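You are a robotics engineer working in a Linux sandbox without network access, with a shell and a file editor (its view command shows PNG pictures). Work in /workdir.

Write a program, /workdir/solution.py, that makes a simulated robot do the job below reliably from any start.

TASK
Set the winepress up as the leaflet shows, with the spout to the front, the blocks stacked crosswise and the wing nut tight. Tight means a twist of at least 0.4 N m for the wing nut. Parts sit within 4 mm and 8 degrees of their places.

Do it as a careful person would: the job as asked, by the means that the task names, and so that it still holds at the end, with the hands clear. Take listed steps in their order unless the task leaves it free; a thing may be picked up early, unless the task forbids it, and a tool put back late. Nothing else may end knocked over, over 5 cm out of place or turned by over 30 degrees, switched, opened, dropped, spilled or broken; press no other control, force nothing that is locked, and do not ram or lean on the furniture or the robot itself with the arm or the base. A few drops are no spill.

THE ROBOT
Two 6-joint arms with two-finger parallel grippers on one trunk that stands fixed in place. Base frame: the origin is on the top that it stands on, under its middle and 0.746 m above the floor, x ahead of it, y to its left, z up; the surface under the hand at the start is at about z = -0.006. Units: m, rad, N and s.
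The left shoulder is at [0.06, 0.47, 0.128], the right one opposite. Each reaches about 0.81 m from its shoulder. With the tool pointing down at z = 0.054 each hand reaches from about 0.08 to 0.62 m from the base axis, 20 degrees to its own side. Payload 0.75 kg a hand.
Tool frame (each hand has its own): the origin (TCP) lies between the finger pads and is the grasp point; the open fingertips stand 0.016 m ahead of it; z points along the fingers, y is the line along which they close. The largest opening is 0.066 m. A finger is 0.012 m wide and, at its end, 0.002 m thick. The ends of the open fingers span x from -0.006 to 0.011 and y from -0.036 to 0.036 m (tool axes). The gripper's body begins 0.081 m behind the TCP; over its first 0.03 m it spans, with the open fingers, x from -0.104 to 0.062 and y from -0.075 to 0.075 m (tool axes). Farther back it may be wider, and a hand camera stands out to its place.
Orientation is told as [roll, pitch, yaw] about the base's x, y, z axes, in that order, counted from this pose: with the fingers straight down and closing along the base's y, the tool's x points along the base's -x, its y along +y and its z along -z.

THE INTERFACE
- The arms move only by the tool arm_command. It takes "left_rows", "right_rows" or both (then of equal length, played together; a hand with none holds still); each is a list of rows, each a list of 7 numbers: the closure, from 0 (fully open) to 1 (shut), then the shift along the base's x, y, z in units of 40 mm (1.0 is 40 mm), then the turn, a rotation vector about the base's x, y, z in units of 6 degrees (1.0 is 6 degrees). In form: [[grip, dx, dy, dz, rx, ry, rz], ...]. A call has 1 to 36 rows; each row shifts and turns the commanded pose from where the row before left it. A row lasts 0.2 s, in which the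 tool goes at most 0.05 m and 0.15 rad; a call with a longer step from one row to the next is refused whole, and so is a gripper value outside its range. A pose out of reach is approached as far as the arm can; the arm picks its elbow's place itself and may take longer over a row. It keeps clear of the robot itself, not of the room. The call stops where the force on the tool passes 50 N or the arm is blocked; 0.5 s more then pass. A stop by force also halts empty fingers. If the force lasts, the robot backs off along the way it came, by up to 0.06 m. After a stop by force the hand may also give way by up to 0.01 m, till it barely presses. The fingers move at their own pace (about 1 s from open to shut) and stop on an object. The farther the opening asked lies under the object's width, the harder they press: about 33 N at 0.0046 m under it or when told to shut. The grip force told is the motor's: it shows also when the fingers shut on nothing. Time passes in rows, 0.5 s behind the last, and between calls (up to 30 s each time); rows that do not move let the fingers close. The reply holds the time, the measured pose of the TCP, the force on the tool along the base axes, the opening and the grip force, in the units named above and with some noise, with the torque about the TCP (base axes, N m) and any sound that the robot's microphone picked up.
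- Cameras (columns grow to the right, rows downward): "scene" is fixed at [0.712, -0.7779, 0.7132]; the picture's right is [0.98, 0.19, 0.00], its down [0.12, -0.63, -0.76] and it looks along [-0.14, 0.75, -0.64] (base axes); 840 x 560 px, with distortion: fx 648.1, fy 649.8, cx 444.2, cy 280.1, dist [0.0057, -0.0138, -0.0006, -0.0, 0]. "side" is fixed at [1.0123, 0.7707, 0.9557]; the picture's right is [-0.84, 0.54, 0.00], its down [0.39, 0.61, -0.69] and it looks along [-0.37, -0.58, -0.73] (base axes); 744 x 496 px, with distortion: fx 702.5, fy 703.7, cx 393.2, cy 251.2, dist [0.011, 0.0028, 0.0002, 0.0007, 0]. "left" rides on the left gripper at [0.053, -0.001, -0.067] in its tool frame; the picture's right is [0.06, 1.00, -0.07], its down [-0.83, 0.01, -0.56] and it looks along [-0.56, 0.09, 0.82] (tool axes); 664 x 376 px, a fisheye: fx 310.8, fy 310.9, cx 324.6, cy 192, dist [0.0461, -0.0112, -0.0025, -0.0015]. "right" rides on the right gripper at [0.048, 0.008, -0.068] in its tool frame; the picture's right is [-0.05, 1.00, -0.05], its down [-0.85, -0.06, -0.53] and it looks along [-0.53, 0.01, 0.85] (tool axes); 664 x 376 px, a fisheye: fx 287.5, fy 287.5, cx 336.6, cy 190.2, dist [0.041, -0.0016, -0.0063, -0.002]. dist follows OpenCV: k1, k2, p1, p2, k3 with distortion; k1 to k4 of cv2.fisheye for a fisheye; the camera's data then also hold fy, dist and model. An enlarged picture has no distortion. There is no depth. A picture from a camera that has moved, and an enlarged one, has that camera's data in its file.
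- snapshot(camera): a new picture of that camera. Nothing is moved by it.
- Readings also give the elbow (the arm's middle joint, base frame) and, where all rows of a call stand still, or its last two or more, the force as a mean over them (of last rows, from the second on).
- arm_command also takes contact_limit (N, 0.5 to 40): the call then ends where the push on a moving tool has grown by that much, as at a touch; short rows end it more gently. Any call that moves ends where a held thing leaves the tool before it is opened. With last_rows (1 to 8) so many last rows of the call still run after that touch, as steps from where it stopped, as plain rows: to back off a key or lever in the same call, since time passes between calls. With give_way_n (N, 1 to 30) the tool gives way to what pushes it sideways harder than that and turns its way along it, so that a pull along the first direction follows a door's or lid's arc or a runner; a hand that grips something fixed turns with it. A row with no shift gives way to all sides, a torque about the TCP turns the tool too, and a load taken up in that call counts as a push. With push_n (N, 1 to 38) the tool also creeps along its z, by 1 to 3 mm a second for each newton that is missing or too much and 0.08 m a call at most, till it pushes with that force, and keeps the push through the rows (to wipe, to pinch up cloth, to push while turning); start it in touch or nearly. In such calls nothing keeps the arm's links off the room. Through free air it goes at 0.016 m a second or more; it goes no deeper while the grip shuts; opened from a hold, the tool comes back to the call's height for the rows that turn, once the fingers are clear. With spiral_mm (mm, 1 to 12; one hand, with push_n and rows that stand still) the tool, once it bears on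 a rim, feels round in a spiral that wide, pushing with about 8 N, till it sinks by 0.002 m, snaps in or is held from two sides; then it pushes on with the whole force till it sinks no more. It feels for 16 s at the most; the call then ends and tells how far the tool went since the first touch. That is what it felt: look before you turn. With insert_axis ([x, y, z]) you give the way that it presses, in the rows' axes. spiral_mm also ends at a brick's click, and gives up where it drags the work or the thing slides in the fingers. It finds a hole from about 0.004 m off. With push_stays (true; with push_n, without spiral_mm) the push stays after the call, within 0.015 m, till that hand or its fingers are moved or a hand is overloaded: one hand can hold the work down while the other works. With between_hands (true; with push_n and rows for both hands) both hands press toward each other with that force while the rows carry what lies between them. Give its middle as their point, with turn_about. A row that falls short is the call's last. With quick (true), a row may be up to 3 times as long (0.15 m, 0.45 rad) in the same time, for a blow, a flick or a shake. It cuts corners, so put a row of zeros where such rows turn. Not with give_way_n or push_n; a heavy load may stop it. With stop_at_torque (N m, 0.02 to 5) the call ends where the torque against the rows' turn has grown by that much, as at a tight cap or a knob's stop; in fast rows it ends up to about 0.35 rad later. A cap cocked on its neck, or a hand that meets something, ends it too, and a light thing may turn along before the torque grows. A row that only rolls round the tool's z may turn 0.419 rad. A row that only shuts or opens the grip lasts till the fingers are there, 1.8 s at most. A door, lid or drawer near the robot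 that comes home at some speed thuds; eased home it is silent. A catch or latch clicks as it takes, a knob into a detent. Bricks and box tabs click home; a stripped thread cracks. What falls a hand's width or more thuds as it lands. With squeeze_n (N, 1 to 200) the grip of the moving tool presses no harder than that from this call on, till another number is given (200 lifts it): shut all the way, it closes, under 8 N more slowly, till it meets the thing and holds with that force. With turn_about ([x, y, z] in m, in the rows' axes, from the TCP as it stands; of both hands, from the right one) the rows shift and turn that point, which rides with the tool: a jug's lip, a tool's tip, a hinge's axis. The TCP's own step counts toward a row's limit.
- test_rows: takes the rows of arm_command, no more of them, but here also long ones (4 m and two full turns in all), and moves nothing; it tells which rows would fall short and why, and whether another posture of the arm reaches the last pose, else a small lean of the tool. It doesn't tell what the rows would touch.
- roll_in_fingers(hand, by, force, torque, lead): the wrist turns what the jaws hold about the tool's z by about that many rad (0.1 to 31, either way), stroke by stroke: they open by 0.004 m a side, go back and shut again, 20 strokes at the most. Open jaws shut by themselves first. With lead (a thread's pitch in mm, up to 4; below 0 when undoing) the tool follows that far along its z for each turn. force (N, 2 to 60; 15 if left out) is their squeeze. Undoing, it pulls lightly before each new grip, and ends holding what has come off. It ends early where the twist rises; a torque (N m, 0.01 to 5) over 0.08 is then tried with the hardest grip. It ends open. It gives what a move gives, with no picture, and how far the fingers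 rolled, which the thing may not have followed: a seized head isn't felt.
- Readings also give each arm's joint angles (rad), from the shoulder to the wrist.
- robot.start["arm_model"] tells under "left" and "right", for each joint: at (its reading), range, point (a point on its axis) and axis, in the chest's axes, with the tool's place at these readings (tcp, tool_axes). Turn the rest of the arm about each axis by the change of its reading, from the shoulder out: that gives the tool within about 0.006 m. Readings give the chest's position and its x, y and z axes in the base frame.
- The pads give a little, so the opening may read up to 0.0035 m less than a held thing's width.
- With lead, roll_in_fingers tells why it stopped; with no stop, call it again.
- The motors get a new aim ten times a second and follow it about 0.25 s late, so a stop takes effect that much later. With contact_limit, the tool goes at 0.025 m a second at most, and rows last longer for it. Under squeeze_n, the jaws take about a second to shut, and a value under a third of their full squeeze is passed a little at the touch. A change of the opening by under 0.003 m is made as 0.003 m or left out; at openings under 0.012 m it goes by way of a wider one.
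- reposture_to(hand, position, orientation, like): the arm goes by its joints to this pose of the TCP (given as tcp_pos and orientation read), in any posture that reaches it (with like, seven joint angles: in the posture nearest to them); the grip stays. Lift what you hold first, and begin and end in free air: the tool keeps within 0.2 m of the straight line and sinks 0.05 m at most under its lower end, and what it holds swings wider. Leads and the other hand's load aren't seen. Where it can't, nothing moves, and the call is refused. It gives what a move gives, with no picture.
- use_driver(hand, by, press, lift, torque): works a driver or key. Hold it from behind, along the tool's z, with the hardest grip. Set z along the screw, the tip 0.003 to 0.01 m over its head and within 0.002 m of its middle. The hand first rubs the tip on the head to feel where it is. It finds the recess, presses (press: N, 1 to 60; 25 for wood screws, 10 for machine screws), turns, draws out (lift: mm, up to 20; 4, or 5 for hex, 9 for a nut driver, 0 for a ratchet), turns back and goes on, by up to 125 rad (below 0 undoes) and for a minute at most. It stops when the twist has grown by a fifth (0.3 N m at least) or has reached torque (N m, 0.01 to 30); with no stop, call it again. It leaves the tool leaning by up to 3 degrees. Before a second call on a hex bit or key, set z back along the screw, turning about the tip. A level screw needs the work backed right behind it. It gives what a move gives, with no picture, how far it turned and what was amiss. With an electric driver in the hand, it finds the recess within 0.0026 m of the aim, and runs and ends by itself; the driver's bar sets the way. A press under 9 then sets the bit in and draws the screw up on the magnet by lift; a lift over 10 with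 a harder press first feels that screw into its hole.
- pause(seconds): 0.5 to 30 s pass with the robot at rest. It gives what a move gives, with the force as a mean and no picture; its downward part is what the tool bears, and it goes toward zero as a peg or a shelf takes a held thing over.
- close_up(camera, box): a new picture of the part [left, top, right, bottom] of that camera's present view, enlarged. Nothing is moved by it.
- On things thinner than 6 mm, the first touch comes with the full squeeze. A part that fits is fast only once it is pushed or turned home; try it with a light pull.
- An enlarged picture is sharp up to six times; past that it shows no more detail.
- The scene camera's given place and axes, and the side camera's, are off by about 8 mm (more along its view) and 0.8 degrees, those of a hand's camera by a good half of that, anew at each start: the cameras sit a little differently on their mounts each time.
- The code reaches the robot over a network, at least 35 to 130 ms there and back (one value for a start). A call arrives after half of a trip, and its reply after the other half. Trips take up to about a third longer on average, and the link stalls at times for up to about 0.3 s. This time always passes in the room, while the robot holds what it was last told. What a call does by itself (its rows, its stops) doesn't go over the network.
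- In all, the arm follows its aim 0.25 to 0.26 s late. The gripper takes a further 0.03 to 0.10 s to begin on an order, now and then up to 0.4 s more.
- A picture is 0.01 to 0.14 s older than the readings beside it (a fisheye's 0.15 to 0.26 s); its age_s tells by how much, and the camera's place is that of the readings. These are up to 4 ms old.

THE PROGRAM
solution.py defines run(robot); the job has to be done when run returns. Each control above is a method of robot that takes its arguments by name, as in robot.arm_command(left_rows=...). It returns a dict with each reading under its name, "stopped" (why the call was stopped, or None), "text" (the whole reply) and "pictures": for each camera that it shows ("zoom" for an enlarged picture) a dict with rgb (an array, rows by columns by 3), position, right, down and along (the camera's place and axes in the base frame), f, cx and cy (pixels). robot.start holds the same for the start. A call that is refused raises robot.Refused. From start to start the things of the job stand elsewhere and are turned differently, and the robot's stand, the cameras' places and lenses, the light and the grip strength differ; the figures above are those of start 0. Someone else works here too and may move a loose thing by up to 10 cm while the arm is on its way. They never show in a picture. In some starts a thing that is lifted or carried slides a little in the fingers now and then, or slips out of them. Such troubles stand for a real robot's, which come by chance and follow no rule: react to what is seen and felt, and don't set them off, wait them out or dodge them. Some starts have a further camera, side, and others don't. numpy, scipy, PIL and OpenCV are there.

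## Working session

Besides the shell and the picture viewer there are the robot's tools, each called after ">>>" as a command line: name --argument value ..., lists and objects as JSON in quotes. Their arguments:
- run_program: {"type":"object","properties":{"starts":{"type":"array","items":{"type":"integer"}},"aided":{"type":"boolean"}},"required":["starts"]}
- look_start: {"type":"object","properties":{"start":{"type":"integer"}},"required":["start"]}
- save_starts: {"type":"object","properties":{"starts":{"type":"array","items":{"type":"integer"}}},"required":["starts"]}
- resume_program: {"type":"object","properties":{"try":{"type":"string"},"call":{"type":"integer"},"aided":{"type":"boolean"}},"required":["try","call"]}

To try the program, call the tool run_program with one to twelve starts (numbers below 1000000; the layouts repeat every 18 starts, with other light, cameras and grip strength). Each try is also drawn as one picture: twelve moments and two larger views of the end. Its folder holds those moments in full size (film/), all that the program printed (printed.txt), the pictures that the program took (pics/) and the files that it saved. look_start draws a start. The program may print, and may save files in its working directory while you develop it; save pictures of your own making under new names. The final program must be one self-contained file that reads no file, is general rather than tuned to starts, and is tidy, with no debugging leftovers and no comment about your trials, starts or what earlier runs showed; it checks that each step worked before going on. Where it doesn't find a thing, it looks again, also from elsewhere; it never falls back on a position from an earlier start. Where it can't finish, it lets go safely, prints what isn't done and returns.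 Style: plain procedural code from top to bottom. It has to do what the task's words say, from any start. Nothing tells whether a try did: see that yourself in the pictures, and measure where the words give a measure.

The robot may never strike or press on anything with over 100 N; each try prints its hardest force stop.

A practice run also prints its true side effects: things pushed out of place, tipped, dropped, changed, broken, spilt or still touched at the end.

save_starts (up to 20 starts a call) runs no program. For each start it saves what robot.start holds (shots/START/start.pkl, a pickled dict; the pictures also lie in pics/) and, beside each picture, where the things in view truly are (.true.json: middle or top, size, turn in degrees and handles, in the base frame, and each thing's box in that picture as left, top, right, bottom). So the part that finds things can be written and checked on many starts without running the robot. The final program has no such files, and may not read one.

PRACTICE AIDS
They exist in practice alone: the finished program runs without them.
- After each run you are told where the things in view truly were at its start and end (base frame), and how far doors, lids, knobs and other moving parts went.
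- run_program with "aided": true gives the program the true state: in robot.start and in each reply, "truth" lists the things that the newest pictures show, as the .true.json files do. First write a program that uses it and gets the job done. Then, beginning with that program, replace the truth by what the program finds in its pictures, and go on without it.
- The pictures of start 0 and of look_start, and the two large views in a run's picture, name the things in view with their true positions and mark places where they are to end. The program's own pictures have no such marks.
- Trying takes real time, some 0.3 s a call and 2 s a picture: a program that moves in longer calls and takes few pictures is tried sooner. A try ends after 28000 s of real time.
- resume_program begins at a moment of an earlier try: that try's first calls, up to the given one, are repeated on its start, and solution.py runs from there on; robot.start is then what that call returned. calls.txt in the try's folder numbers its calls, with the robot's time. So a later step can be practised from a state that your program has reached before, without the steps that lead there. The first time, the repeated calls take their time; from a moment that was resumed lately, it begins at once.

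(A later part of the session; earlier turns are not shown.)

```bash
cd /workdir && export OMP_NUM_THREADS=1 OPENBLAS_NUM_THREADS=1; cat > tmp/t34.py <<'E'
exec(open('/workdir/dev/off.py').read())
np.set_printoptions(precision=0)
for d in sorted(glob.glob(f'/workdir/runs/{sys.argv[1]}*')):
    run=d.split('/')[-1]; R={c:r for c,kw,r,_ in rows(run)}; p0=None; print(run)
    for D in drives(run):
        if 'slide_stand' in D['by'] and 'stand_by' not in D['by']:
            h=D['h']; p=links(h,D['q'])[2][:3,3]
            if 'grasp' in D['by']: p0=p; S0=None; c0=D['c']; continue
            st=''
            f=f"{d}/p{D['c']+2:04d}.pkl"
            if os.path.exists(f):
                T=true_poses(pickle.load(open(f,'rb'))['truth'])[0]['stand']; S0=true_poses(pickle.load(open(d+'/p0009.pkl' if os.path.exists(d+'/p0009.pkl') and 0 else d+'/start.pkl','rb'))['truth'])[0]['stand'][0]
                st=f"stand {(T[0]-S0)[:3,3]*1e3} t{T[1]}"
            print('  ',D['c'],'aim',(links(h,D['path'][-1])[2][:3,3]-p0)*1e3,'got',(p-p0)*1e3,'F',np.array(R[D['c']][h+'_ft_force']),st)
E
python3 tmp/t34.py 038 | sed 's/\. */ /g'
```

```text
038_start61
   66 aim [-40 35 -1 ] got [-22 24 -2 ] F [26 8 -7 ] stand [-23 22 0 ] t0
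   69 aim [-96 82 -2 ] got [-87 75 -3 ] F [16 5 -6 ] stand [-90 74 0 ] t0
   72 aim [-89 78 -2 ] got [-89 77 -3 ] F [-13 -16 6 ] stand [-90 74 0 ] t0
   75 aim [-89 77 -3 ] got [-89 77 -3 ] F [-8 -9 3 ] 
   77 aim [-94 42 50 ] got [-93 47 57 ] F [14 15 -4 ] stand [-90 74 0 ] t0
038_start63
   26 aim [-30 31 0 ] got [-14 21 -2 ] F [24 7 -7 ] stand [-13 15 0 ] t0
   29 aim [-46 41 1 ] got [-43 36 -1 ] F [13 2 -5 ] stand [-41 24 1 ] t0
   32 aim [-43 36 -1 ] got [-43 36 -1 ] F [13 8 -7 ] 
   34 aim [-34 2 52 ] got [-34 3 52 ] F [12 9 -6 ] stand [-40 23 0 ] t0
038_start66
   31 aim [-35 1 1 ] got [-26 -7 1 ] F [22 20 -6 ] stand [-24 -7 0 ] t0
   34 aim [-79 9 2 ] got [-68 -2 2 ] F [18 15 -6 ] stand [-62 -2 0 ] t0
   37 aim [-81 12 2 ] got [-70 -1 2 ] F [ -1 -22 -0 ] stand [-65 -1 0 ] t0
   40 aim [-70 -1 2 ] got [-70 -1 2 ] F [ -7 -12 4 ] 
   42 aim [-105 -8 55 ] got [-107 2 60 ] F [10 17 -4 ] stand [-65 -1 0 ] t0
038_start67
   28 aim [-35 10 -0 ] got [-28 14 -1 ] F [ 26 -11 -9 ] stand [-28 13 0 ] t0
   31 aim [-76 16 -1 ] got [-71 22 -2 ] F [22 -7 -6 ] stand [-72 22 0 ] t0
   34 aim [-75 13 -1 ] got [-72 19 -3 ] F [-14 14 5 ] stand [-73 19 0 ] t0
   37 aim [-72 19 -3 ] got [-72 19 -2 ] F [-2 6 4 ] 
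   39 aim [-84 50 50 ] got [-82 47 55 ] F [ 15 -10 -4 ] stand [-73 18 0 ] t0
038_start69
   29 aim [-21 10 -0 ] got [-17 11 -0 ] F [ 21 -12 -4 ] stand [-16 11 0 ] t0
   32 aim [-25 9 0 ] got [-23 12 -0 ] F [ 22 -11 -4 ] stand [-21 12 0 ] t0
   35 aim [-23 12 -0 ] got [-23 12 -0 ] F [ 9 -5 -6 ] 
   37 aim [-25 45 59 ] got [-25 44 63 ] F [16 -9 -4 ] stand [-21 12 0 ] t0
038_start70
   65 aim [-20 50 0 ] got [-5 37 -3 ] F [ -4 -14 3 ] stand [-6 32 0 ] t0
   68 aim [-34 64 1 ] got [-30 60 -3 ] F [  6 0 -11 ] stand [-33 50 0 ] t0
   71 aim [-30 60 -3 ] got [-36 63 -3 ] F [ 4 7 -9 ] 
   73 aim [-41 28 50 ] got [-41 30 52 ] F [12 10 -6 ] stand [-37 52 0 ] t0
```

```bash
cd /workdir && export OMP_NUM_THREADS=1 OPENBLAS_NUM_THREADS=1; diff -rq src tmp/src_bak6; cat > tmp/e4.py <<'E'
exec(open('/workdir/dev/ed.py').read())
sub('lag = np.clip(difference(aim, tool(hand)) * FLAT, -0.02, 0.02)[:3]','lag = (difference(aim, tool(hand)) * FLAT)[:3] / 2')
sub('((-9, -65, -89), (-9, 65, -89), 19, 2), ((15, -65, -89), (15, 65, -89), 19, 2)','((-8, -64, -89), (-8, 64, -89), 22, 2), ((14, -64, -89), (14, 64, -89), 22, 2)')
sub('''def overload(joints, mass):''','''def poised(pose):
    """From where a hand has its last look, just short of its grip."""
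    return raised(pose, 0.016) @ frame(Z * -0.01)


def overload(joints, mass):''')
sub('raised(place(name) @ grip, 0.016) @ frame(-0.01 * Z)','poised(place(name) @ grip)')
redef('grip_crowding','''
def grip_crowding(name, pose, hand, tools, rise, tree):
    """The crowding of tool poses by the other things, on the way in and up too, and by the gripped thing at its pose."""
    ways = [tools, *np.linspace(poised(tools), backed_off(tools), 3), *[raised(tools, height) for height in np.arange(rise, 0, -0.05)]]
    ways = joints_for(hand, np.array(ways))
    by_others = np.max([crowding(hand, way, opening_for(name), tree) for way in ways], 0)
    total = by_others + 0.5 * crowding(hand, ways[0], opening_for(name), cKDTree(apply(pose, skin(name))))
    return total + np.clip(total - 1, 0, 3)
''')
sub('key=lambda name: (not carrier(name), from_spindle(name)))[:1]','key=lambda name: (not carrier(name), from_spindle(name)))[:2]')
redef('overlaps','''
def overlaps(name, poses, things=THINGS[2:], share=0.15):
    """For each pose, whether a thing would cover the same ground there as another one of these, with more than a share of it."""
    taken = np.vstack([-X] + [apply(place(thing), skin(thing)) for thing in known(things) if thing != name and not carrier(thing)])
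    return np.isfinite(cKDTree(taken[:, :2]).query(apply(poses, skin(name)[:100])[..., :2], distance_upper_bound=0.0015)[0]).mean(-1) > share
''')
sub('overlaps(name, on_stand(goal), begun)','overlaps(name, on_stand(goal), begun, 0.02)')
sub('min(distance, 0.0035), 5 * DEG)','min(distance, 0.0035), 4.5 * DEG)')
redef('review','''
def review(name, hand, step, goal):
    """Looks how a part has come to sit, and whether those beside and under it have stayed in their places."""
    near = [part for part, (seated, _) in state["seats"].items() if list(SEAT).index(step) - list(SEAT).index(seated) < 2]
    views = views_of(name, hand, other(hand), "scene")
    matches = follow([name, *near], views)
    for part in sorted({name, *near, *stack()[2:]} & {"pan", "basket"}):
        check_turn(part, views)
    if matches.get(name, 0) >= GOOD_MATCH and sits_well(name, goal):
        state["seats"][name], state["tried"] = (step, goal), []
    gone = [part for part in near if part in BLOCKS and matches.get(part, 1) < POOR_MATCH]
    unseat(gone + [part for part, (seated, seat) in state["seats"].items()
                   if not (sits_well(part, seat) if seated == step else sits(part, seat, 0.0035 if part in near else 0.004, 7 * DEG))])
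    if gone:
        forget(gone)
''')
sub('''    for name in stack()[1:3]:
        check_turn(name, views)
''','''    if "basket" in stack():
        check_turn("basket", views)
''')
E
python3 tmp/e4.py;  (python3 dev/fake.py 0 1 2 3 4 5 6 7 8 > tmp/o1.txt 2>&1 &) ; sleep 3; timeout 570 python3 dev/fake.py 9 10 11 12 13 14 15 16 17 > tmp/o2.txt 2>&1; cat tmp/o1.txt tmp/o2.txt
```

```text
0 stR52 paR45 baL45 moR52 moR52 blL37 (4.0) blL52 >R45 blL52 blL37 plL61 nuR45 OK 356 moves 132s
1 stL52 paR45 >L45 baL45 moR27 ~ moR45 moR45 >L45 blL30 blL52 blL52 blL52 plL52 (11.2) point nuR45 OK 374 moves 80s
2 stL52 paR45 baL45 moR27 ~ moR45 moR52 blL52 blL52 blL52 blL52 >R45 plL37 nuR61 OK 368 moves 104s
3 stL52 paR37 baL45 moR30 moR45 (4.2) blL27 (4.0) ~ blL52 blL37 blL37 blL45 plL45 nuR45 OK 375 moves 86s
4 stL52 paR45 baL45 moR45 >L45 (6.2) moR15 (6.2) ~ moR45 >L45 blL27 blL37 blL27 blL52 plL52 nuR52 OK 380 moves 74s
9 stR52 paR37 <mo6> baL52 moR38 moR27 blL37 blL45 (5.8) blL15 (5.8) ~ blL52 >R45 blL52 >R45 plL52 nuR45 OK 378 moves 101s
10 stL52 paR45 >L45 baL45 (6.5) moR20 (4.2) ~ moR61 (4.5) moR46 >L45 blL27 blL37 blL45 blL52 plL52 nuR61 OK 386 moves 71s
11 stL52 paR45 baL45 (5.4) moR48 >L45 moR45 >L45 blL30 <ba*5> blL52 blL52 blL52 plL37 nuR45 OK 378 moves 66s
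12 stR52 paR45 baL52 moR45 >L52 moR45 >L45 blL45 >R45 blL45 >R45 blL52 blL45 <pl5> plL52 (inf) point nuR45 OK 392 moves 68s
13 (16.8) (13.2) stL52 paR45 >L45 baL45 moR53 moR53 (12.4) blL29 <pa*4> blL27 blL52 (7.0) blL15 (6.2) ~ blL52 >R61 blL61 plL52 nuR61 OK 388 moves 123s
14 stR52 paR45 baL45 moR45 moR45 blL52 blL52 blL52 (5.8) blL0 (5.3) ~ blL61 plL37 nuR45 OK 361 moves 101s
```

```bash
cd /workdir && export OMP_NUM_THREADS=1 OPENBLAS_NUM_THREADS=1; pgrep -af fake.py; timeout 500 python3 dev/fake.py 15 16 17 > tmp/o2.txt 2>&1; tail -4 tmp/o1.txt; cat tmp/o2.txt
```

```text
5 paR45 baL45 (5.3) moR29 ~ moR45 moR45 >L45 (6.0) blL27 (4.3) ~ blL45 blL52 blL52 (4.3) blL0 (4.0) ~ blL61 plL45 nuR45 OK 380 moves 111s
6 stL52 paR45 baL45 moR61 moR45 blL27 blL37 blL52 blL52 >R52 plL45 (4.6) point nuR52 OK 378 moves 65s
7 (4.7) (19.7) (4.7) blL52 >R52 ~ stR52 paR45 baL45 moR45 moR53 blL27 blL37 blL52 blR52 plL37 nuR52 OK 373 moves 91s
8 stL52 paR45 baL45 moR45 (4.7) moR29 (4.1) ~ moL45 (5.9) blL30 ~ blL27 blL30 (4.3) blL15 ~ blL52 blL52 plL45 nuR52 OK 393 moves 106s
15 stL52 paR45 >L45 baL45 moR45 >L45 (6.1) moR27 (6.0) ~ moR45 >L45 moL45 (4.7) blL15 (4.0) ~ blL52 blL27 blL52 blL52 plL37 (inf) point (4.9) nuR45 OK 416 moves 109s
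16 (12.7) blL52 <bl4> ~ (5.2) stR52 paR37 (4.9) baL52 (4.0) >R52 moR52 <nu5> (6.2) moR27 (6.2) ~ moR45 >L52 (7.5) blL30 (5.0) ~ blL52 blL45 >R45 blL61 blL52 >R45 plL61 nuR37 OK 412 moves 104s
17 stL52 paR45 baL45 moR53 >L45 (5.5) moR48 (4.2) >L45 blL37 blL52 blL37 blL45 plL37 nuR52 OK 381 moves 54s
```

```bash
cd /workdir && export OMP_NUM_THREADS=1 OPENBLAS_NUM_THREADS=1; cat > tmp/e5.py <<'E'
exec(open('/workdir/dev/ed.py').read())
redef('tighten','''
def tighten():
    """Winds the nut down to the plate and on. Gives the torque that it took there, as felt in at least two steps."""
    hand, torques = min(HANDS, key=lambda hand: reach_to(hand, 0)), [0.0, 0.0]
    stand_by(other(hand), [over_nut(hand, 0)])
    open_to(hand, FORK)
    travel(hand, over_nut(hand, 0, 0, OVER_WINGS))
    find_again("stand", hand)
    check_turn("nut", views_of("nut", hand, other(hand), "scene"))
    before = place("stand")
    for _ in range(24):
        torques += wind(hand, torques[-1] > SEATED)
        if sorted(torques)[-2] > 1.3 * TIGHT or abs(difference(place("stand"), before)[5]) > 18 * DEG:
            break
    if difference(place("nut"), place("plate"))[2] > 0.023 * scale() + 0.003:
        raise Trouble("the nut has not come down to the plate")
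    return sorted(torques)[-2]
''')
redef('left_undone','''
def left_undone(torque):
    """What is not as the leaflet shows."""
    if state["seats"]:
        for name in misplaced():
            del state["seats"][name]
    return [f"{what} in place" for step, what in JOB.items() if vacant(step)] + ([] if torque > TIGHT else ["the wing nut tight"])
''')
sub('    tight = False\n','    torque = 0.0\n'); sub('tight = attempt(tighten)','torque = attempt(tighten)'); sub('undone = left_undone(tight)','undone = left_undone(torque)')
sub('''else "The winepress is set up and its wing nut is tight.")''','''else f"The winepress is set up, and its wing nut took {torque:.2f} N m.")''')
E
python3 tmp/e5.py; python3 dev/fake.py 17; python3 build.py dev/tools.py dev/hooks.py
```

```text
17 stL52 paR45 baL45 moR53 >L45 (5.5) moR48 (4.2) >L45 blL37 blL52 blL37 blL45 plL37 nuR52 OK 381 moves 51s
```

>>> run_program --starts '[60,62,64,65,68,71]' --aided true

```text
start 60: the program ran to its end; ended at 1400 s after 832 calls; force stops 0; side effects: none; picture: runs/039_start60/film.png
truly, at the start (base frame, m): winepress stand middle [0.452, 0.033, 0.114], turned 104.0 degrees; juice pan middle [0.437, -0.166, 0.022], turned 8.0 degrees; pulp basket middle [0.435, 0.273, 0.045], turned -140.0 degrees; half moon board middle [0.438, -0.371, 0.018], turned -17.0 degrees; half moon board middle [0.593, -0.322, 0.023], turned 42.0 degrees; press block middle [0.592, 0.207, 0.018], turned 12.0 degrees; press block middle [0.548, 0.25, 0.018], turned 8.0 degrees; press block middle [0.573, 0.326, 0.018], turned 30.0 degrees; press block middle [0.573, 0.382, 0.018], turned 7.0 degrees; pressure plate middle [0.466, 0.421, 0.019], turned 150.0 degrees; wing nut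 middle [0.587, -0.068, 0.025], turned -174.0 degrees; winepress leaflet middle [0.193, 0.148, 0.129], turned 92.0 degrees; winepress work board middle [0.492, 0.053, 0.002], turned 90.0 degrees
truly, at the end (base frame, m): winepress stand middle [0.42, 0.047, 0.114], turned 96.0 degrees; juice pan middle [0.452, 0.049, 0.056], turned 96.0 degrees; pulp basket middle [0.439, 0.048, 0.083], turned -84.0 degrees; half moon board middle [0.443, 0.024, 0.117], turned -84.0 degrees; half moon board middle [0.437, 0.072, 0.117], turned 96.0 degrees; press block middle [0.461, 0.05, 0.142], turned -86.0 degrees; press block middle [0.418, 0.046, 0.142], turned -85.0 degrees; press block middle [0.439, 0.069, 0.161], turned 4.0 degrees; press block middle [0.441, 0.025, 0.161], turned -176.0 degrees; pressure plate middle [0.441, 0.048, 0.183], turned 156.0 degrees; wing nut middle [0.439, 0.049, 0.211], turned 176.0 degrees; winepress leaflet middle [0.193, 0.148, 0.129], turned 92.0 degrees; winepress work board middle [0.492, 0.054, 0.002], turned 90.0 degrees
Mishap: the moon is not where it was.
The winepress is set up, and its wing nut took 0.60 N m.

start 62: the program ran to its end; ended at 1563 s after 912 calls; force stops 0; side effects: none; picture: runs/039_start62/film.png
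truly, at the start (base frame, m): winepress stand middle [0.452, -0.035, 0.11], turned 98.0 degrees; juice pan middle [0.475, -0.207, 0.019], turned -46.0 degrees; pulp basket middle [0.377, 0.213, 0.042], turned 76.0 degrees; half moon board middle [0.479, -0.347, 0.02], turned -164.0 degrees; half moon board middle [0.625, -0.33, 0.02], turned 36.0 degrees; press block middle [0.546, 0.136, 0.015], turned -10.0 degrees; press block middle [0.514, 0.206, 0.015], turned 27.0 degrees; press block middle [0.553, 0.259, 0.015], turned -4.0 degrees; press block middle [0.517, 0.3, 0.015], turned -167.0 degrees; pressure plate middle [0.381, 0.376, 0.017], turned -128.0 degrees; wing nut middle [0.604, -0.098, 0.022], turned -136.0 degrees; winepress leaflet middle [0.172, -0.042, 0.126], turned 98.0 degrees; winepress work board middle [0.484, -0.006, 0.0], turned 96.0 degrees
truly, at the end (base frame, m): winepress stand middle [0.415, 0.022, 0.11], turned 98.0 degrees; juice pan middle [0.447, 0.026, 0.052], turned 98.0 degrees; pulp basket middle [0.434, 0.024, 0.079], turned 97.0 degrees; half moon board middle [0.438, -0.001, 0.113], turned -83.0 degrees; half moon board middle [0.431, 0.048, 0.113], turned 97.0 degrees; press block middle [0.456, 0.026, 0.137], turned -82.0 degrees; press block middle [0.412, 0.021, 0.137], turned -82.0 degrees; press block middle [0.431, 0.044, 0.156], turned 8.0 degrees; press block middle [0.436, 0.003, 0.156], turned 8.0 degrees; pressure plate middle [0.433, 0.023, 0.177], turned -93.0 degrees; wing nut middle [0.433, 0.024, 0.205], turned 51.0 degrees; winepress leaflet middle [0.172, -0.042, 0.126], turned 98.0 degrees; winepress work board middle [0.485, -0.006, 0.0], turned 96.0 degrees
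Mishap: the basket is not where it was.
The winepress is set up, and its wing nut took 0.61 N m.

start 64: the program ran to its end; ended at 1472 s after 883 calls; force stops 0; side effects: none; picture: runs/039_start64/film.png
truly, at the start (base frame, m): winepress stand middle [0.474, 0.101, 0.114], turned 98.0 degrees; juice pan middle [0.472, -0.122, 0.022], turned -122.0 degrees; pulp basket middle [0.39, 0.351, 0.045], turned 92.0 degrees; half moon board middle [0.457, -0.33, 0.017], turned -65.0 degrees; half moon board middle [0.628, -0.275, 0.023], turned 23.0 degrees; press block middle [0.576, 0.265, 0.018], turned 4.0 degrees; press block middle [0.586, 0.321, 0.018], turned -147.0 degrees; press block middle [0.582, 0.366, 0.018], turned 25.0 degrees; press block middle [0.54, 0.43, 0.018], turned 46.0 degrees; pressure plate middle [0.577, 0.512, 0.019], turned 167.0 degrees; wing nut middle [0.632, -0.082, 0.025], turned -5.0 degrees; yellow t-shirt middle [0.373, 0.822, 0.029], its own corners (two of the hem, then the upper outer ends) [[0.451, 0.833, -0.002], [0.38, 0.819, -0.002], [0.316, 0.917, -0.002], [0.433, 0.75, -0.002]], the middle of its top edge [0.288, 0.839, 0.002], 21% lying open
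truly, at the end (base frame, m): winepress stand middle [0.454, 0.08, 0.114], turned 83.0 degrees; juice pan middle [0.487, 0.076, 0.055], turned 82.0 degrees; pulp basket middle [0.474, 0.077, 0.082], turned 82.0 degrees; half moon board middle [0.477, 0.102, 0.116], turned 82.0 degrees; half moon board middle [0.469, 0.054, 0.116], turned -98.0 degrees; press block middle [0.452, 0.083, 0.141], turned -101.0 degrees; press block middle [0.495, 0.073, 0.141], turned 81.0 degrees; press block middle [0.477, 0.1, 0.16], turned -11.0 degrees; press block middle [0.469, 0.056, 0.16], turned -10.0 degrees; pressure plate middle [0.473, 0.078, 0.181], turned 177.0 degrees; wing nut middle [0.473, 0.078, 0.209], turned -177.0 degrees; winepress leaflet middle [0.192, 0.053, 0.129], turned 88.0 degrees; winepress work board middle [0.514, 0.107, 0.002], turned 94.0 degrees
The winepress is set up, and its wing nut took 0.55 N m.

start 65: the program ran to its end; ended at 1347 s after 806 calls; force stops 0; side effects: none; picture: runs/039_start65/film.png
truly, at the start (base frame, m): winepress stand middle [0.427, 0.027, 0.108], turned 75.0 degrees; juice pan middle [0.386, -0.165, 0.016], turned 160.0 degrees; pulp basket middle [0.409, 0.264, 0.039], turned 150.0 degrees; half moon board middle [0.415, -0.376, 0.015], turned -18.0 degrees; half moon board middle [0.59, -0.267, 0.017], turned 25.0 degrees; press block middle [0.549, 0.196, 0.012], turned 7.0 degrees; press block middle [0.54, 0.257, 0.012], turned -178.0 degrees; press block middle [0.572, 0.296, 0.012], turned 5.0 degrees; press block middle [0.536, 0.366, 0.012], turned 11.0 degrees; pressure plate middle [0.402, 0.426, 0.014], turned -92.0 degrees; wing nut middle [0.574, -0.066, 0.019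], turned -174.0 degrees; winepress leaflet middle [0.186, -0.035, 0.123], turned 90.0 degrees; winepress work board middle [0.481, 0.038, -0.003], turned 88.0 degrees
truly, at the end (base frame, m): winepress stand middle [0.417, 0.039, 0.108], turned 74.0 degrees; juice pan middle [0.448, 0.029, 0.05], turned 73.0 degrees; pulp basket middle [0.435, 0.031, 0.077], turned 73.0 degrees; half moon board middle [0.43, 0.009, 0.111], turned -106.0 degrees; half moon board middle [0.442, 0.055, 0.111], turned 73.0 degrees; press block middle [0.416, 0.037, 0.135], turned -105.0 degrees; press block middle [0.455, 0.028, 0.135], turned 74.0 degrees; press block middle [0.441, 0.054, 0.155], turned -16.0 degrees; press block middle [0.429, 0.012, 0.155], turned -16.0 degrees; pressure plate middle [0.434, 0.033, 0.176], turned -49.0 degrees; wing nut middle [0.435, 0.034, 0.204], turned 136.0 degrees; winepress leaflet middle [0.186, -0.035, 0.123], turned 90.0 degrees; winepress work board middle [0.481, 0.038, -0.003], turned 88.0 degrees
Mishap: the basket is not where it was.
The winepress is set up, and its wing nut took 0.76 N m.

start 68: the program ran to its end; ended at 1432 s after 838 calls; force stops 0; side effects: none; picture: runs/039_start68/film.png
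truly, at the start (base frame, m): winepress stand middle [0.541, 0.032, 0.106], turned -22.0 degrees; juice pan middle [0.455, -0.157, 0.018], turned -124.0 degrees; pulp basket middle [0.394, 0.242, 0.04], turned -166.0 degrees; half moon board middle [0.433, -0.355, 0.019], turned -144.0 degrees; half moon board middle [0.525, -0.336, 0.019], turned -156.0 degrees; press block middle [0.536, 0.204, 0.014], turned 170.0 degrees; press block middle [0.543, 0.262, 0.014], turned -147.0 degrees; press block middle [0.545, 0.318, 0.014], turned 36.0 degrees; press block middle [0.524, 0.375, 0.014], turned -5.0 degrees; pressure plate middle [0.397, 0.466, 0.01], turned 22.0 degrees; wing nut middle [0.583, -0.167, 0.02], turned 115.0 degrees; winepress leaflet middle [0.176, 0.041, 0.126], turned 94.0 degrees; winepress work board middle [0.477, 0.041, -0.001], turned 93.0 degrees
truly, at the end (base frame, m): winepress stand middle [0.46, 0.058, 0.106], turned -31.0 degrees; juice pan middle [0.444, 0.031, 0.05], turned -31.0 degrees; pulp basket middle [0.45, 0.042, 0.076], turned 149.0 degrees; half moon board middle [0.431, 0.053, 0.109], turned 149.0 degrees; half moon board middle [0.471, 0.03, 0.109], turned -32.0 degrees; press block middle [0.463, 0.058, 0.132], turned 148.0 degrees; press block middle [0.44, 0.024, 0.132], turned 148.0 degrees; press block middle [0.434, 0.052, 0.151], turned -123.0 degrees; press block middle [0.468, 0.03, 0.151], turned -122.0 degrees; pressure plate middle [0.451, 0.041, 0.172], turned -117.0 degrees; wing nut middle [0.451, 0.042, 0.199], turned -98.0 degrees; winepress leaflet middle [0.176, 0.041, 0.126], turned 94.0 degrees; winepress work board middle [0.477, 0.041, -0.001], turned 93.0 degrees
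The winepress is set up, and its wing nut took 0.61 N m.

start 71: the program ran to its end; ended at 1434 s after 894 calls; force stops 0; side effects: none; picture: runs/039_start71/film.png
truly, at the start (base frame, m): winepress stand middle [0.567, 0.01, 0.114], turned -98.0 degrees; juice pan middle [0.472, -0.23, 0.022], turned 132.0 degrees; pulp basket middle [0.45, 0.27, 0.045], turned -81.0 degrees; half moon board middle [0.549, -0.335, 0.023], turned 94.0 degrees; half moon board middle [0.642, -0.389, 0.023], turned -163.0 degrees; press block middle [0.545, 0.197, 0.018], turned -180.0 degrees; press block middle [0.563, 0.243, 0.018], turned 7.0 degrees; press block middle [0.561, 0.29, 0.018], turned -162.0 degrees; press block middle [0.519, 0.357, 0.018], turned 42.0 degrees; pressure plate middle [0.457, 0.442, 0.016], turned 164.0 degrees; wing nut middle [0.619, -0.171, 0.025], turned 95.0 degrees; winepress leaflet middle [0.18, 0.015, 0.129], turned 97.0 degrees; winepress work board middle [0.503, 0.013, 0.002], turned 95.0 degrees
truly, at the end (base frame, m): winepress stand middle [0.469, 0.03, 0.114], turned -100.0 degrees; juice pan middle [0.437, 0.036, 0.055], turned -101.0 degrees; pulp basket middle [0.451, 0.034, 0.082], turned -100.0 degrees; half moon board middle [0.446, 0.01, 0.117], turned -100.0 degrees; half moon board middle [0.455, 0.058, 0.116], turned 80.0 degrees; press block middle [0.429, 0.038, 0.141], turned 79.0 degrees; press block middle [0.471, 0.029, 0.141], turned -102.0 degrees; press block middle [0.455, 0.055, 0.161], turned 169.0 degrees; press block middle [0.447, 0.013, 0.161], turned -11.0 degrees; pressure plate middle [0.449, 0.034, 0.182], turned -1.0 degrees; wing nut middle [0.45, 0.034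, 0.21], turned 91.0 degrees; winepress leaflet middle [0.18, 0.015, 0.129], turned 97.0 degrees; winepress work board middle [0.502, 0.013, 0.002], turned 95.0 degrees
Mishap: the moon is not where it was.
The winepress is set up, and its wing nut took 0.73 N m.
```

```bash
cd /workdir && export OMP_NUM_THREADS=1 OPENBLAS_NUM_THREADS=1; cp -r src tmp/src_bak7; python3 dev/judge.py 039; for s in 60 62 64 65 68 71; do echo == $s; W=110 ./lg 039_start$s 0 2000 'SLID|Mishap|SITS False'; W=60 ./lg 039_start$s 0 2000 'WIND' | tail -2; done; python3 tmp/t32.py 039_start60 039_start64 039_start68 | sed 's/  */ /g; s/nutbel \[[^]]*\] //'
```

```text
039_start60 OK  pa 1.6 ba 1.1 mo 1.4 mo 1.8 lo 1.2 lo 1.4/2 up 3.0/2 up 2.3/2 pl 2.4 nu 0.1 gap -0.3 2757s
039_start62 OK  pa 1.0 ba 0.8 mo 0.9 mo 2.2 lo 0.7 lo 2.0 up 2.1 up 0.9 pl 1.9 nu 0.8 gap 0.1 2820s
039_start64 OK  pa 1.8 ba 1.7 mo 1.6 mo 1.0 lo 2.8/4 lo 2.3/2 up 2.1/4 up 1.4/3 pl 1.2 nu 0.5 gap -0.0 2877s
039_start65 OK  pa 1.5 ba 2.8 mo 2.0 mo 2.3 lo 3.3 lo 0.9 up 0.6 up 1.0 pl 1.3 nu 0.2 gap -0.0 2508s
039_start68 OK  pa 0.9 ba 0.8 mo 0.7 mo 1.5 lo 2.9 lo 0.6 up 1.8 up 1.8/2 pl 1.5 nu 0.6 gap -0.1 2855s
039_start71 OK  pa 0.8 ba 1.1 mo 0.7 mo 1.1 lo 1.1/2 lo 1.1 up 1.4 up 1.0 pl 1.7 nu 0.8 gap -0.3 2858s
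== 60
c25 PRINT Mishap: the m is not where it was.
c61 SLID [-20.0 0.0 0.] went [-18.0 6.0 0.0 0.0 -0.0 0.] reach [0.578, 0.647] [([0.434, 0.039], 104.0, 0)]
c785 WIND left 3 5 10 2 1 -1 -6 -3 6 3 -3 3 12 41 0 gap -0.6
c826 WIND left 26 22 31 33 43 44 44 60 55 80 1 gap -0.5 yaw 
== 62
c42 SLID [-40.0 60.0 0.] went [-40.0 56.0 -1.0 -0.0 -0.0 2.] reach [0.581, 0.615] [([0.412, 0.02], 100.0, 0)]
c103 PRINT Mishap: the basket is not where it was.
c870 WIND left 0 14 -2 5 3 -6 -1 -1 -4 12 20 0 gap -0.4 yaw 
c906 WIND left 27 36 32 44 46 52 61 82 1 gap -0.5 yaw -129 [
== 64
c37 SLID [-20.0 -40.0 0.] went [-21.0 -38.0 0.0 0.0 0.0 -0.] reach [0.575, 0.68] [([0.453, 0.063], 98.0, 0)]
c841 WIND left 4 7 4 0 -2 0 3 -0 0 7 -0 3 14 31 0 gap -0.5 y
c877 WIND left 30 25 28 39 49 35 45 55 58 1 gap -0.4 yaw 4 [
== 65
c39 SLID [-10.0 10.0 0.] went [-9.0 12.0 -2.0 -0.0 0.0 -0.] reach [0.578, 0.623] [([0.416, 0.038], 75.0, 0)]
c96 PRINT Mishap: the basket is not where it was.
c332 SITS False b 2 [1.3 -2.3 0.0 -0.2 -0.9 0.8] | b 2 true [-1.9 -24.2 122.7] y-0 t0 err [0.1 0.7 0.7] y1 t1
c768 WIND left -1 4 5 15 29 0 gap -0.4 yaw -11 [(0.204, 169.
c800 WIND left 5 22 36 40 54 76 72 101 1 gap -0.4 yaw -44 [(
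== 68
c41 SLID [-100.0 20.0 0.] went [-93.0 22.0 0.0 -0.0 -0.0 -0.] reach [0.582, 0.634] [([0.449, 0.053], -22.0, 0)
c793 WIND left -1 3 -2 -0 2 13 20 33 0 gap -0.7 yaw -55 [(0.
c832 WIND left -1 34 45 44 61 24 48 60 71 36 1 gap -0.7 yaw 
== 71
c43 SLID [-110.0 20.0 0.] went [-106.0 21.0 1.0 0.0 0.0 3.] reach [0.582, 0.634] [([0.463, 0.031], -95.0, 0)]
c176 PRINT Mishap: the m is not where it was.
c844 WIND left -6 4 0 1 -6 0 7 22 0 gap -0.5 yaw 135 [(0.21,
c888 WIND left -6 22 32 36 41 48 57 62 60 73 82 1 gap -0.5 y
039_start60 left
 tilt 25 wing-bearing -90
 792 tq 0.26 rel 0 stand [0. 0.] 0 0 tool [ 1.3 1. 25. ] F [-11. 2. -4.]
 795 tq 0.22 rel 4 stand [-0.7 0.7] 0 0 tool [-0.1 1.1 25.4] F [35. -4. 9.]
 798 tq 0.31 rel 8 stand [-2.1 0.6] 0 1 tool [-1.6 0.6 25.2] F [20. -3. 4.]
 801 tq 0.33 rel 13 stand [-3.6 0.6] 0 2 tool [-2.7 -1. 25.3] F [20. -4. 4.]
 804 tq 0.43 rel 17 stand [-3.6 0.6] 0 2 tool [-2. -2.5 24. ] F [-16. -1. -5.]
 807 tq 0.44 rel 22 stand [-5. 0.5] 0 2 tool [-4. -3.8 25. ] F [34. -4. 10.]
 810 tq 0.44 rel 26 stand [-7.2 -1.3] -2 2 tool [-4.9 -5.7 23.8] F [35. -4. 10.]
 813 tq 0.60 rel 30 stand [-10. -1.5] -2 3 tool [-8.7 -6.4 24.2] F [17. -4. 2.]
 816 tq 0.55 rel 33 stand [-11.9 -3.5] -5 2 tool [-10.3 -9.2 23.4] F [-17. -4. -7.]
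 819 tq 0.80 rel 34 stand [-15.3 -5.7] -8 1 tool [-11.4 -11.7 23.2] F [-8. -4. -3.]
039_start64 left
 tilt 27 wing-bearing 88
 846 tq 0.30 rel 0 stand [0. 0.] 0 0 tool [ 1.2 0.3 26.3] F [-25. 2. -8.]
 849 tq 0.25 rel 5 stand [0. 0.] 0 0 tool [ 1.3 -0.2 26.4] F [27. -4. 6.]
 852 tq 0.28 rel 9 stand [-0.5 0.5] -1 1 tool [-0.8 0.6 27. ] F [31. -4. 9.]
 855 tq 0.39 rel 13 stand [-1.9 0.6] -1 1 tool [-2.5 0.7 27. ] F [-18. 0. -5.]
 858 tq 0.49 rel 18 stand [-2.5 1.3] -1 1 tool [-3.7 0.2 26.6] F [27. -3. 8.]
 861 tq 0.35 rel 22 stand [-4.5 0.4] -2 1 tool [-4.7 -1.1 25.9] F [-20. -2. -6.]
 864 tq 0.45 rel 24 stand [-6.7 -1.6] -5 0 tool [-5.6 -2.6 25.8] F [25. -4. 6.]
 867 tq 0.55 rel 28 stand [-7.9 -1.8] -6 0 tool [-7.2 -2. 27. ] F [29. -3. 9.]
 870 tq 0.58 rel 30 stand [-11.8 -2.2] -8 0 tool [-10.1 -2.3 27.3] F [23. -3. 7.]
039_start68 left
 tilt 24 wing-bearing -7
 798 tq -0.01 rel 0 stand [0. 0.] 0 0 tool [ 0.2 -1.1 21.6] F [-9. -0. -0.]
 801 tq 0.34 rel 4 stand [0. 0.] 0 0 tool [ 0.4 -1.2 21.6] F [32. -4. 7.]
 804 tq 0.45 rel 10 stand [0. 0.] 0 0 tool [ 0.5 -1. 21.8] F [33. -4. 6.]
 807 tq 0.44 rel 13 stand [-0.9 -0.9] -1 0 tool [-0.5 -1. 21.9] F [-20. -3. -8.]
 810 tq 0.61 rel 18 stand [-0.3 -0.1] -1 0 tool [-1.3 -1.1 22.1] F [-28. -4. -10.]
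 813 tq 0.24 rel 19 stand [0.4 4.4] -5 0 tool [ 0.7 3.9 22.7] F [21. -1. 5.]
 816 tq 0.48 rel 23 stand [0.4 4.4] -5 0 tool [ 0.9 3.2 23.7] F [-0. -3. -9.]
 819 tq 0.60 rel 28 stand [0.4 4.4] -5 0 tool [ 0.4 3.5 24. ] F [31. -2. 8.]
 822 tq 0.71 rel 32 stand [0.4 4.4] -5 0 tool [ 0.4 3.6 24.3] F [-27. -7. -9.]
 825 tq 0.36 rel 34 stand [1. 9.1] -9 0 tool [ 0.8 7.7 25. ] F [13. 0. -1.]
```

```bash
cd /workdir && export OMP_NUM_THREADS=1 OPENBLAS_NUM_THREADS=1; cat > tmp/e6.py <<'E'
exec(open('/workdir/dev/ed.py').read())
sub('''    for roll, swing in stroke:
        glide(hand, over_nut(hand, roll, swing), 0.05)
''','''    for (roll, swing), pose in zip(stroke, [over_nut(hand, *angles) for angles in stroke]):
        glide(hand, pose, 0.05)
''')
E
python3 tmp/e6.py; cat dev/resume.py dev/e11.py; ls runs/039_start60/p078*.pkl
```

```text
# resume.py RUN DUMP [extra.py ...]: builds solution.py that goes on from a dumped state
import sys,pickle,zlib,base64,os,numpy as np
run,name=sys.argv[1:3]
D=pickle.load(open(f'/workdir/runs/{run}/{name}.pkl','rb')); st=pickle.load(open(f'/workdir/runs/{run}/start.pkl','rb'))
lenses={c:{k:(np.zeros(v.shape,np.uint8) if k=='rgb' else v) for k,v in p.items()} for c,p in st['pictures'].items()}
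call=D.get('call') or int(name[1:]); st=dict(st,pictures=lenses)
blob=base64.b85encode(zlib.compress(pickle.dumps((D['state'],st,call,D['truth']))))
open('/workdir/tmp/resume_tail.py','w').write(f'''
import zlib,base64
_S,_ST,_C,_T=pickle.loads(zlib.decompress(base64.b85decode({blob!r})))
_begin=begin
def begin(robot):
    now=robot.start; robot.start=_ST; _begin(robot); state.update(_S); state['reply']=now; CALLS[0]=_C; TRUTH[0]=_T; S0[0]=scale(); pickle.dump(_ST,open('start.pkl','wb'))
def find_front(): pass
''')
os.system('python3 /workdir/build.py dev/tools.py dev/hooks.py tmp/resume_tail.py '+' '.join(sys.argv[3:])); print('resume at call',call)
def rel(pic=True):
    if pic: picture('scene',middle_of('nut'),.15)
    T={t['name']:t for t in TRUTH[0]}; s,n=T['winepress stand'],T.get('wing nut',dict(yaw=0,centre=[0,0,0])); return (n['yaw']-s['yaw'])%360,n['centre'],s['yaw'],s['centre'][:2],s['tilt'],'bl('+stack_truth().split('bl(',1)[1]
def wt(h): return (motor_torques(h)-torque_bounds(h,read_joints(h))[1])[5]
def unwind(h):
    first=160*DEG-(-(bearing(h,place('nut')[:3,3])-heading(place('nut')))+15*DEG)%np.pi
    drive(h,route(h,[read_joints(h),joints_for(h,over_nut(h,first,0,OVER_WINGS))],.03)); settle(h,over_nut(h,first),.0015)
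    for roll in np.arange(first-20*DEG,-160*DEG,-20*DEG):
        glide(h,over_nut(h,roll),.05); state['belief']['nut']=nudged(place('nut'),np.clip(first-roll-PLAY,0,20*DEG)*np.array([0,0,PITCH,0,0,1]))
    glide(h,over_nut(h,roll+25*DEG)); glide(h,over_nut(h,roll+25*DEG,0,OVER_WINGS)); sees_nut(h,other(h),'scene'); log('WIND undone',rel())
def _run(robot):
    begin(robot); state['tried']=[]
    log('STEP',rel())
    wrap('sees_nut',lambda r,h,*f:len(f)==1 and log('TQ %.2f roll %.0f tilt %.0f'%(wt(h),read_joints(h)[5]/DEG,np.arccos(-tool(h)[2,2])/DEG),mm(difference(tool(h)@frame([.002,0,0]),raised(place('nut'),.025*scale())))[:3],rel(False)))
    log('STEP',tighten(),rel())
runs/039_start60/p0783.pkl
runs/039_start60/p0784.pkl
runs/039_start60/p0785.pkl
```

```bash
cd /workdir && export OMP_NUM_THREADS=1 OPENBLAS_NUM_THREADS=1; cat > dev/e12.py <<'E'
def _run(robot):
    begin(robot); h=min(HANDS,key=lambda hand:reach_to(hand,0)); log('WIND',h,'start')
    wind(h,True); wind(h,True)
E
python3 dev/resume.py 039_start60 p0785 dev/e12.py; sed -i 's/c0,c1=\[int(l.split()\[0\]\[1:\]) for l in W\[-2:\]\]/c0,c1=[int(l.split()[0][1:]) for l in (W[-int(os.environ.get("K",2))],W[-1])]/' tmp/t32.py
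```

```text
resume at call 785
```

>>> resume_program --try "039_start60" --call 785 --aided true

```text
start 60: the program ran to its end; ended at 1408 s after 56 calls; force stops 0; side effects: none; picture: runs/040_start60/film.png
truly, at the start (base frame, m): winepress stand middle [0.452, 0.033, 0.114], turned 104.0 degrees; juice pan middle [0.437, -0.166, 0.022], turned 8.0 degrees; pulp basket middle [0.435, 0.273, 0.045], turned -140.0 degrees; half moon board middle [0.438, -0.371, 0.018], turned -17.0 degrees; half moon board middle [0.593, -0.322, 0.023], turned 42.0 degrees; press block middle [0.592, 0.207, 0.018], turned 12.0 degrees; press block middle [0.548, 0.25, 0.018], turned 8.0 degrees; press block middle [0.573, 0.326, 0.018], turned 30.0 degrees; press block middle [0.573, 0.382, 0.018], turned 7.0 degrees; pressure plate middle [0.466, 0.421, 0.019], turned 150.0 degrees; wing nut middle [0.587, -0.068, 0.025], turned -174.0 degrees; winepress leaflet middle [0.193, 0.148, 0.129], turned 92.0 degrees; winepress work board middle [0.492, 0.053, 0.002], turned 90.0 degrees
truly, at the end (base frame, m): winepress stand middle [0.43, 0.042, 0.114], turned 102.0 degrees; juice pan middle [0.461, 0.048, 0.055], turned 102.0 degrees; pulp basket middle [0.449, 0.045, 0.083], turned -78.0 degrees; half moon board middle [0.455, 0.021, 0.117], turned -78.0 degrees; half moon board middle [0.445, 0.069, 0.117], turned 101.0 degrees; press block middle [0.471, 0.049, 0.142], turned -80.0 degrees; press block middle [0.428, 0.041, 0.142], turned -79.0 degrees; press block middle [0.447, 0.066, 0.161], turned 10.0 degrees; press block middle [0.453, 0.023, 0.161], turned -170.0 degrees; pressure plate middle [0.45, 0.046, 0.183], turned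 161.0 degrees; wing nut middle [0.449, 0.046, 0.211], turned 170.0 degrees; winepress work board middle [0.492, 0.054, 0.002], turned 90.0 degrees; winepress leaflet middle [0.193, 0.148, 0.129], turned 92.0 degrees
```

```bash
cd /workdir && export OMP_NUM_THREADS=1 OPENBLAS_NUM_THREADS=1; K=3 python3 tmp/t32.py 040_start60 | sed 's/  */ /g; s/nutbel \[[^]]*\] //'; W=300 ./lg 040_start60 0 2000 WIND; python3 dev/judge.py 040
```

```text
040_start60 left
 tilt 25 wing-bearing -86
 790 tq 0.06 rel 0 stand [0. 0.] 0 0 tool [ 1. 0.4 26.8] F [-28. 3. -10.]
 793 tq 0.11 rel 4 stand [0. 0.] 0 0 tool [ 0.7 0.4 28. ] F [27. -4. 9.]
 796 tq 0.21 rel 8 stand [0. 0.] 0 0 tool [ 0.7 0.4 27.6] F [-10. -0. 2.]
 799 tq 0.34 rel 13 stand [-0.7 0.7] 0 0 tool [ 0.4 0.5 28.1] F [30. -3. 6.]
 802 tq 0.41 rel 18 stand [-0.7 0.7] 0 0 tool [ 0.6 0.5 27.8] F [33. -3. 12.]
 805 tq 0.59 rel 23 stand [-0.7 0.7] 0 0 tool [ 0.4 0.4 27.3] F [-7. -2. 5.]
 808 tq 0.68 rel 27 stand [-0.7 0.7] 0 0 tool [-0.6 0.3 28.2] F [-16. -2. -3.]
 811 tq 0.76 rel 33 stand [-0.7 0.7] 0 0 tool [-0.2 -0.1 27.9] F [-6. -2. 1.]
 814 tq 0.82 rel 38 stand [-0.7 0.7] 0 0 tool [ 0.4 -0. 27.3] F [-18. -3. -6.]
 817 tq -0.10 rel 38 stand [-0.7 0.7] 0 0 tool [-26.4 7.7 75.9] F [20. -1. 4.]
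 818 tq -0.15 rel 38 stand [-0.7 0.7] 0 0 tool [-26.4 7.7 75.9] F [20. -1. 5.]
 825 tq 0.32 rel 38 stand [-0.7 0.7] 0 0 tool [ 1.4 -1.6 26.8] F [-7. -0. -2.]
 828 tq 0.71 rel 43 stand [-1.4 -0.1] 0 0 tool [ 1.3 -2.3 26.6] F [23. -5. 3.]
 831 tq 0.71 rel 46 stand [-3.7 -0.5] -2 0 tool [-1.6 -3. 26.1] F [ 8. -5. -2.]
 834 tq 0.97 rel 50 stand [-4.3 -1.2] -2 0 tool [-1.9 -3.3 26.2] F [11. -6. 2.]
c785 WIND left start
c821 WIND left 6 11 21 34 41 59 68 76 82 1 gap -0.7 yaw 5 [(0.211, -175.0, 0)] [([0.434, 0.04], 104.0, 0)] pa(-0,1 y-0) ba(-0,1 y180) mo(-1,-0 y-0) mo(-1,-0 y180) bl(-1,-22 y179) bl(-0,22 y180) bl(-23,1 y89) bl(21,-2 y-91) pl(-1,-1 y60) nu(-0,1 y81)
c841 WIND left 32 71 71 97 1 gap -0.7 yaw -10 [(0.211, 170.0, 0)] [([0.43, 0.042], 102.0, 0)] pa(-1,0 y0) ba(-1,-0 y-180) mo(-1,-1 y-180) mo(-1,-1 y-1) bl(-2,-23 y178) bl(-1,21 y179) bl(-23,0 y88) bl(20,-3 y-92) pl(-0,-1 y59) nu(-0,-0 y68)
040_start60 OK  pa 0.7 ba 1.2 mo 1.7 mo 1.8 lo 1.0 lo 1.9/2 up 3.3/2 up 1.6/2 pl 1.5 nu 0.5 gap -0.3 2145s
```

```bash
cd /workdir && export OMP_NUM_THREADS=1 OPENBLAS_NUM_THREADS=1; cat > dev/errs.py <<'E'
# errs.py RUNPREFIX..: errors of the blocks (along, outward) true at review / true at end / believed at end
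exec(open('/workdir/dev/off.py').read())
np.set_printoptions(precision=1); A=[]
def err(p,g):
    d=(p-g)[:3,3]*1e3; out=unit(g[:3,3]*[1,1,0]); return np.array([d@np.cross(Z,out),d@out,d[2]])
def true_err(files,g,s):
    E=[]
    for f in files:
        t=pickle.load(open(f,'rb'))['truth'] or []
        if not any(x['name']=='winepress stand' for x in t): continue
        T=true_poses(t,s)[0]; S=inverse(T['stand'][0]); c=[err(S@p,g) for k,(p,_) in T.items() if kind(k)=='block']; c=[e for e in c if norm(e)<9]
        E+=c
    return np.mean(E,0)
for d in sorted(sum([glob.glob(f'/workdir/runs/{a}*') for a in sys.argv[1:]],[])):
    run=d.split('/')[-1]; restore(run,'end'); F=sorted(glob.glob(d+'/p[0-9]*.pkl')); L=open(d+'/log.txt').read().split('\n'); o=[]
    ct=[int(l.split()[0][1:]) for l in L if 'STEP tighten' in l][0]
    for n in stack():
        if n in BLOCKS:
            g=state['seats'][n][1]; c=[int(l.split()[0][1:]) for l in L if 'SITS True '+n in l][-1]
            e=[true_err([f for f in F if a<=int(f[-8:-4])<=b],g,scale()) for a,b in ((c-2,c),(ct-3,ct),(int(F[-5][-8:-4]),9999))]+[err(inverse(place('stand'))@place(n),g)]
            A.append(e); o.append('/'.join('%.1f'%norm(x[:2]) for x in e))
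    print(run[-2:],*o)
A=np.array(A); print('mean',*A.mean(0)); print('sd',*A.std(0)); print('true-belief',(A[:,2]-A[:,3]).std(0))
E
python3 dev/errs.py 038 039
```

```text
61 1.5/1.7/1.7/1.0 0.8/0.8/0.8/1.8 0.4/0.4/1.1/0.3 0.5/0.5/0.5/0.3
63 0.5/0.5/1.1/0.4 1.1/1.1/2.2/1.3 1.3/1.3/1.9/1.1 1.4/1.4/1.5/1.2
66 1.3/2.7/1.6/1.2 0.7/0.7/1.0/0.8 0.7/1.7/1.1/0.5 1.3/1.9/0.6/1.0
67 1.3/1.2/1.2/1.4 1.1/1.6/1.1/0.7 1.2/1.3/0.7/0.7 0.4/0.7/1.2/0.9
69 0.3/1.2/1.4/0.5 0.8/0.8/1.8/0.4 2.0/2.0/1.9/2.0 1.2/0.9/2.0/0.5
70 2.2/2.2/2.4/2.0 1.3/1.3/0.8/0.7 0.8/0.2/1.2/0.6 0.4/1.2/1.2/1.3
60 0.4/0.4/1.3/0.6 0.4/0.4/1.1/0.5 1.2/1.2/2.9/1.8 1.4/1.4/2.2/1.3
62 2.0/1.6/1.9/1.4 1.3/0.5/0.6/0.2 2.0/1.4/2.0/1.9 0.2/1.0/0.6/0.4
64 1.0/1.6/2.8/2.6 1.9/2.0/2.2/2.0 1.6/1.6/1.8/2.3 1.3/1.3/1.1/0.9
65 2.5/3.2/3.3/3.6 0.5/0.5/1.0/0.6 2.2/1.6/0.7/1.6 1.4/0.4/0.9/1.2
68 1.8/2.5/2.8/2.7 0.5/0.5/0.4/0.2 1.0/1.6/1.8/1.3 0.7/0.7/1.7/0.8
71 0.6/0.6/0.9/0.4 1.1/1.1/1.0/0.9 0.4/0.4/0.9/0.5 0.8/0.8/1.2/0.5
mean [-0.  -0.1 -0. ] [-0.1 -0.2 -0.3] [-0.5 -0.2 -0.4] [-0.2 -0.2 -0.1]
sd [0.9 0.8 0.4] [1.  0.9 0.4] [1.1 1.  0.4] [0.9 0.9 0.2]
true-belief [0.7 0.6 0.3]
```

```bash
cd /workdir && ls runs | head -20; find runs/00[1-6]* tmp -iname '*leaf*' | head -30
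```

```text
002_start0
004_start0
005_start0
006_start36
007_start18
008_start18
009_start1
009_start18
009_start2
009_start3
010_start1
010_start18
011_start18
011_start3
012_start18
012_start3
012_start5
013_start13
013_start18
013_start3
runs/006_start36/s037_left_leaf.png
runs/006_start36/s058_side_leaf.pkl
runs/006_start36/s044_scene_leaf.png
runs/006_start36/s032_left_leaf.pkl
runs/006_start36/s036_left_leaf.pkl
runs/006_start36/s033_left_leaf.png
runs/006_start36/s047_scene_leaf.pkl
runs/006_start36/s053_side_leaf.pkl
runs/006_start36/s047_scene_leaf.png
runs/006_start36/s034_left_leaf.png
runs/006_start36/s030_left_leaf.pkl
runs/006_start36/s032_left_leaf.png
runs/006_start36/s050_scene_leaf.pkl
runs/006_start36/s030_left_leaf.png
runs/006_start36/s048_scene_leaf.png
runs/006_start36/s052_scene_leaf.pkl
runs/006_start36/s054_side_leaf.pkl
runs/006_start36/s060_side_leaf.pkl
runs/006_start36/s034_left_leaf.pkl
runs/006_start36/s031_left_leaf.pkl
runs/006_start36/s033_left_leaf.pkl
runs/006_start36/s048_scene_leaf.pkl
runs/006_start36/s057_side_leaf.png
runs/006_start36/s059_side_leaf.png
runs/006_start36/s055_side_leaf.png
runs/006_start36/s036_left_leaf.png
runs/006_start36/s045_scene_leaf.png
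runs/006_start36/s062_side_leaf.png
runs/006_start36/s053_side_leaf.png
runs/006_start36/s044_scene_leaf.pkl
```

```bash
cd /workdir && python3 mont.py tmp/a.png 5 0.33 runs/006_start36/s0[345][0-9]_*_leaf.png; python3 -c "
from PIL import Image; print(Image.open('/workdir/tmp/a.png').size)"; ls runs/006_start36/s0[345][0-9]_*_leaf.png | xargs -n1 basename | tr '\n' ' '
```

```text
(1385, 1095)
s030_left_leaf.png s031_left_leaf.png s032_left_leaf.png s033_left_leaf.png s034_left_leaf.png s035_left_leaf.png s036_left_leaf.png s037_left_leaf.png s043_scene_leaf.png s044_scene_leaf.png s045_scene_leaf.png s046_scene_leaf.png s047_scene_leaf.png s048_scene_leaf.png s049_scene_leaf.png s050_scene_leaf.png s051_scene_leaf.png s052_scene_leaf.png s053_side_leaf.png s054_side_leaf.png s055_side_leaf.png s056_side_leaf.png s057_side_leaf.png s058_side_leaf.png s059_side_leaf.png 
```

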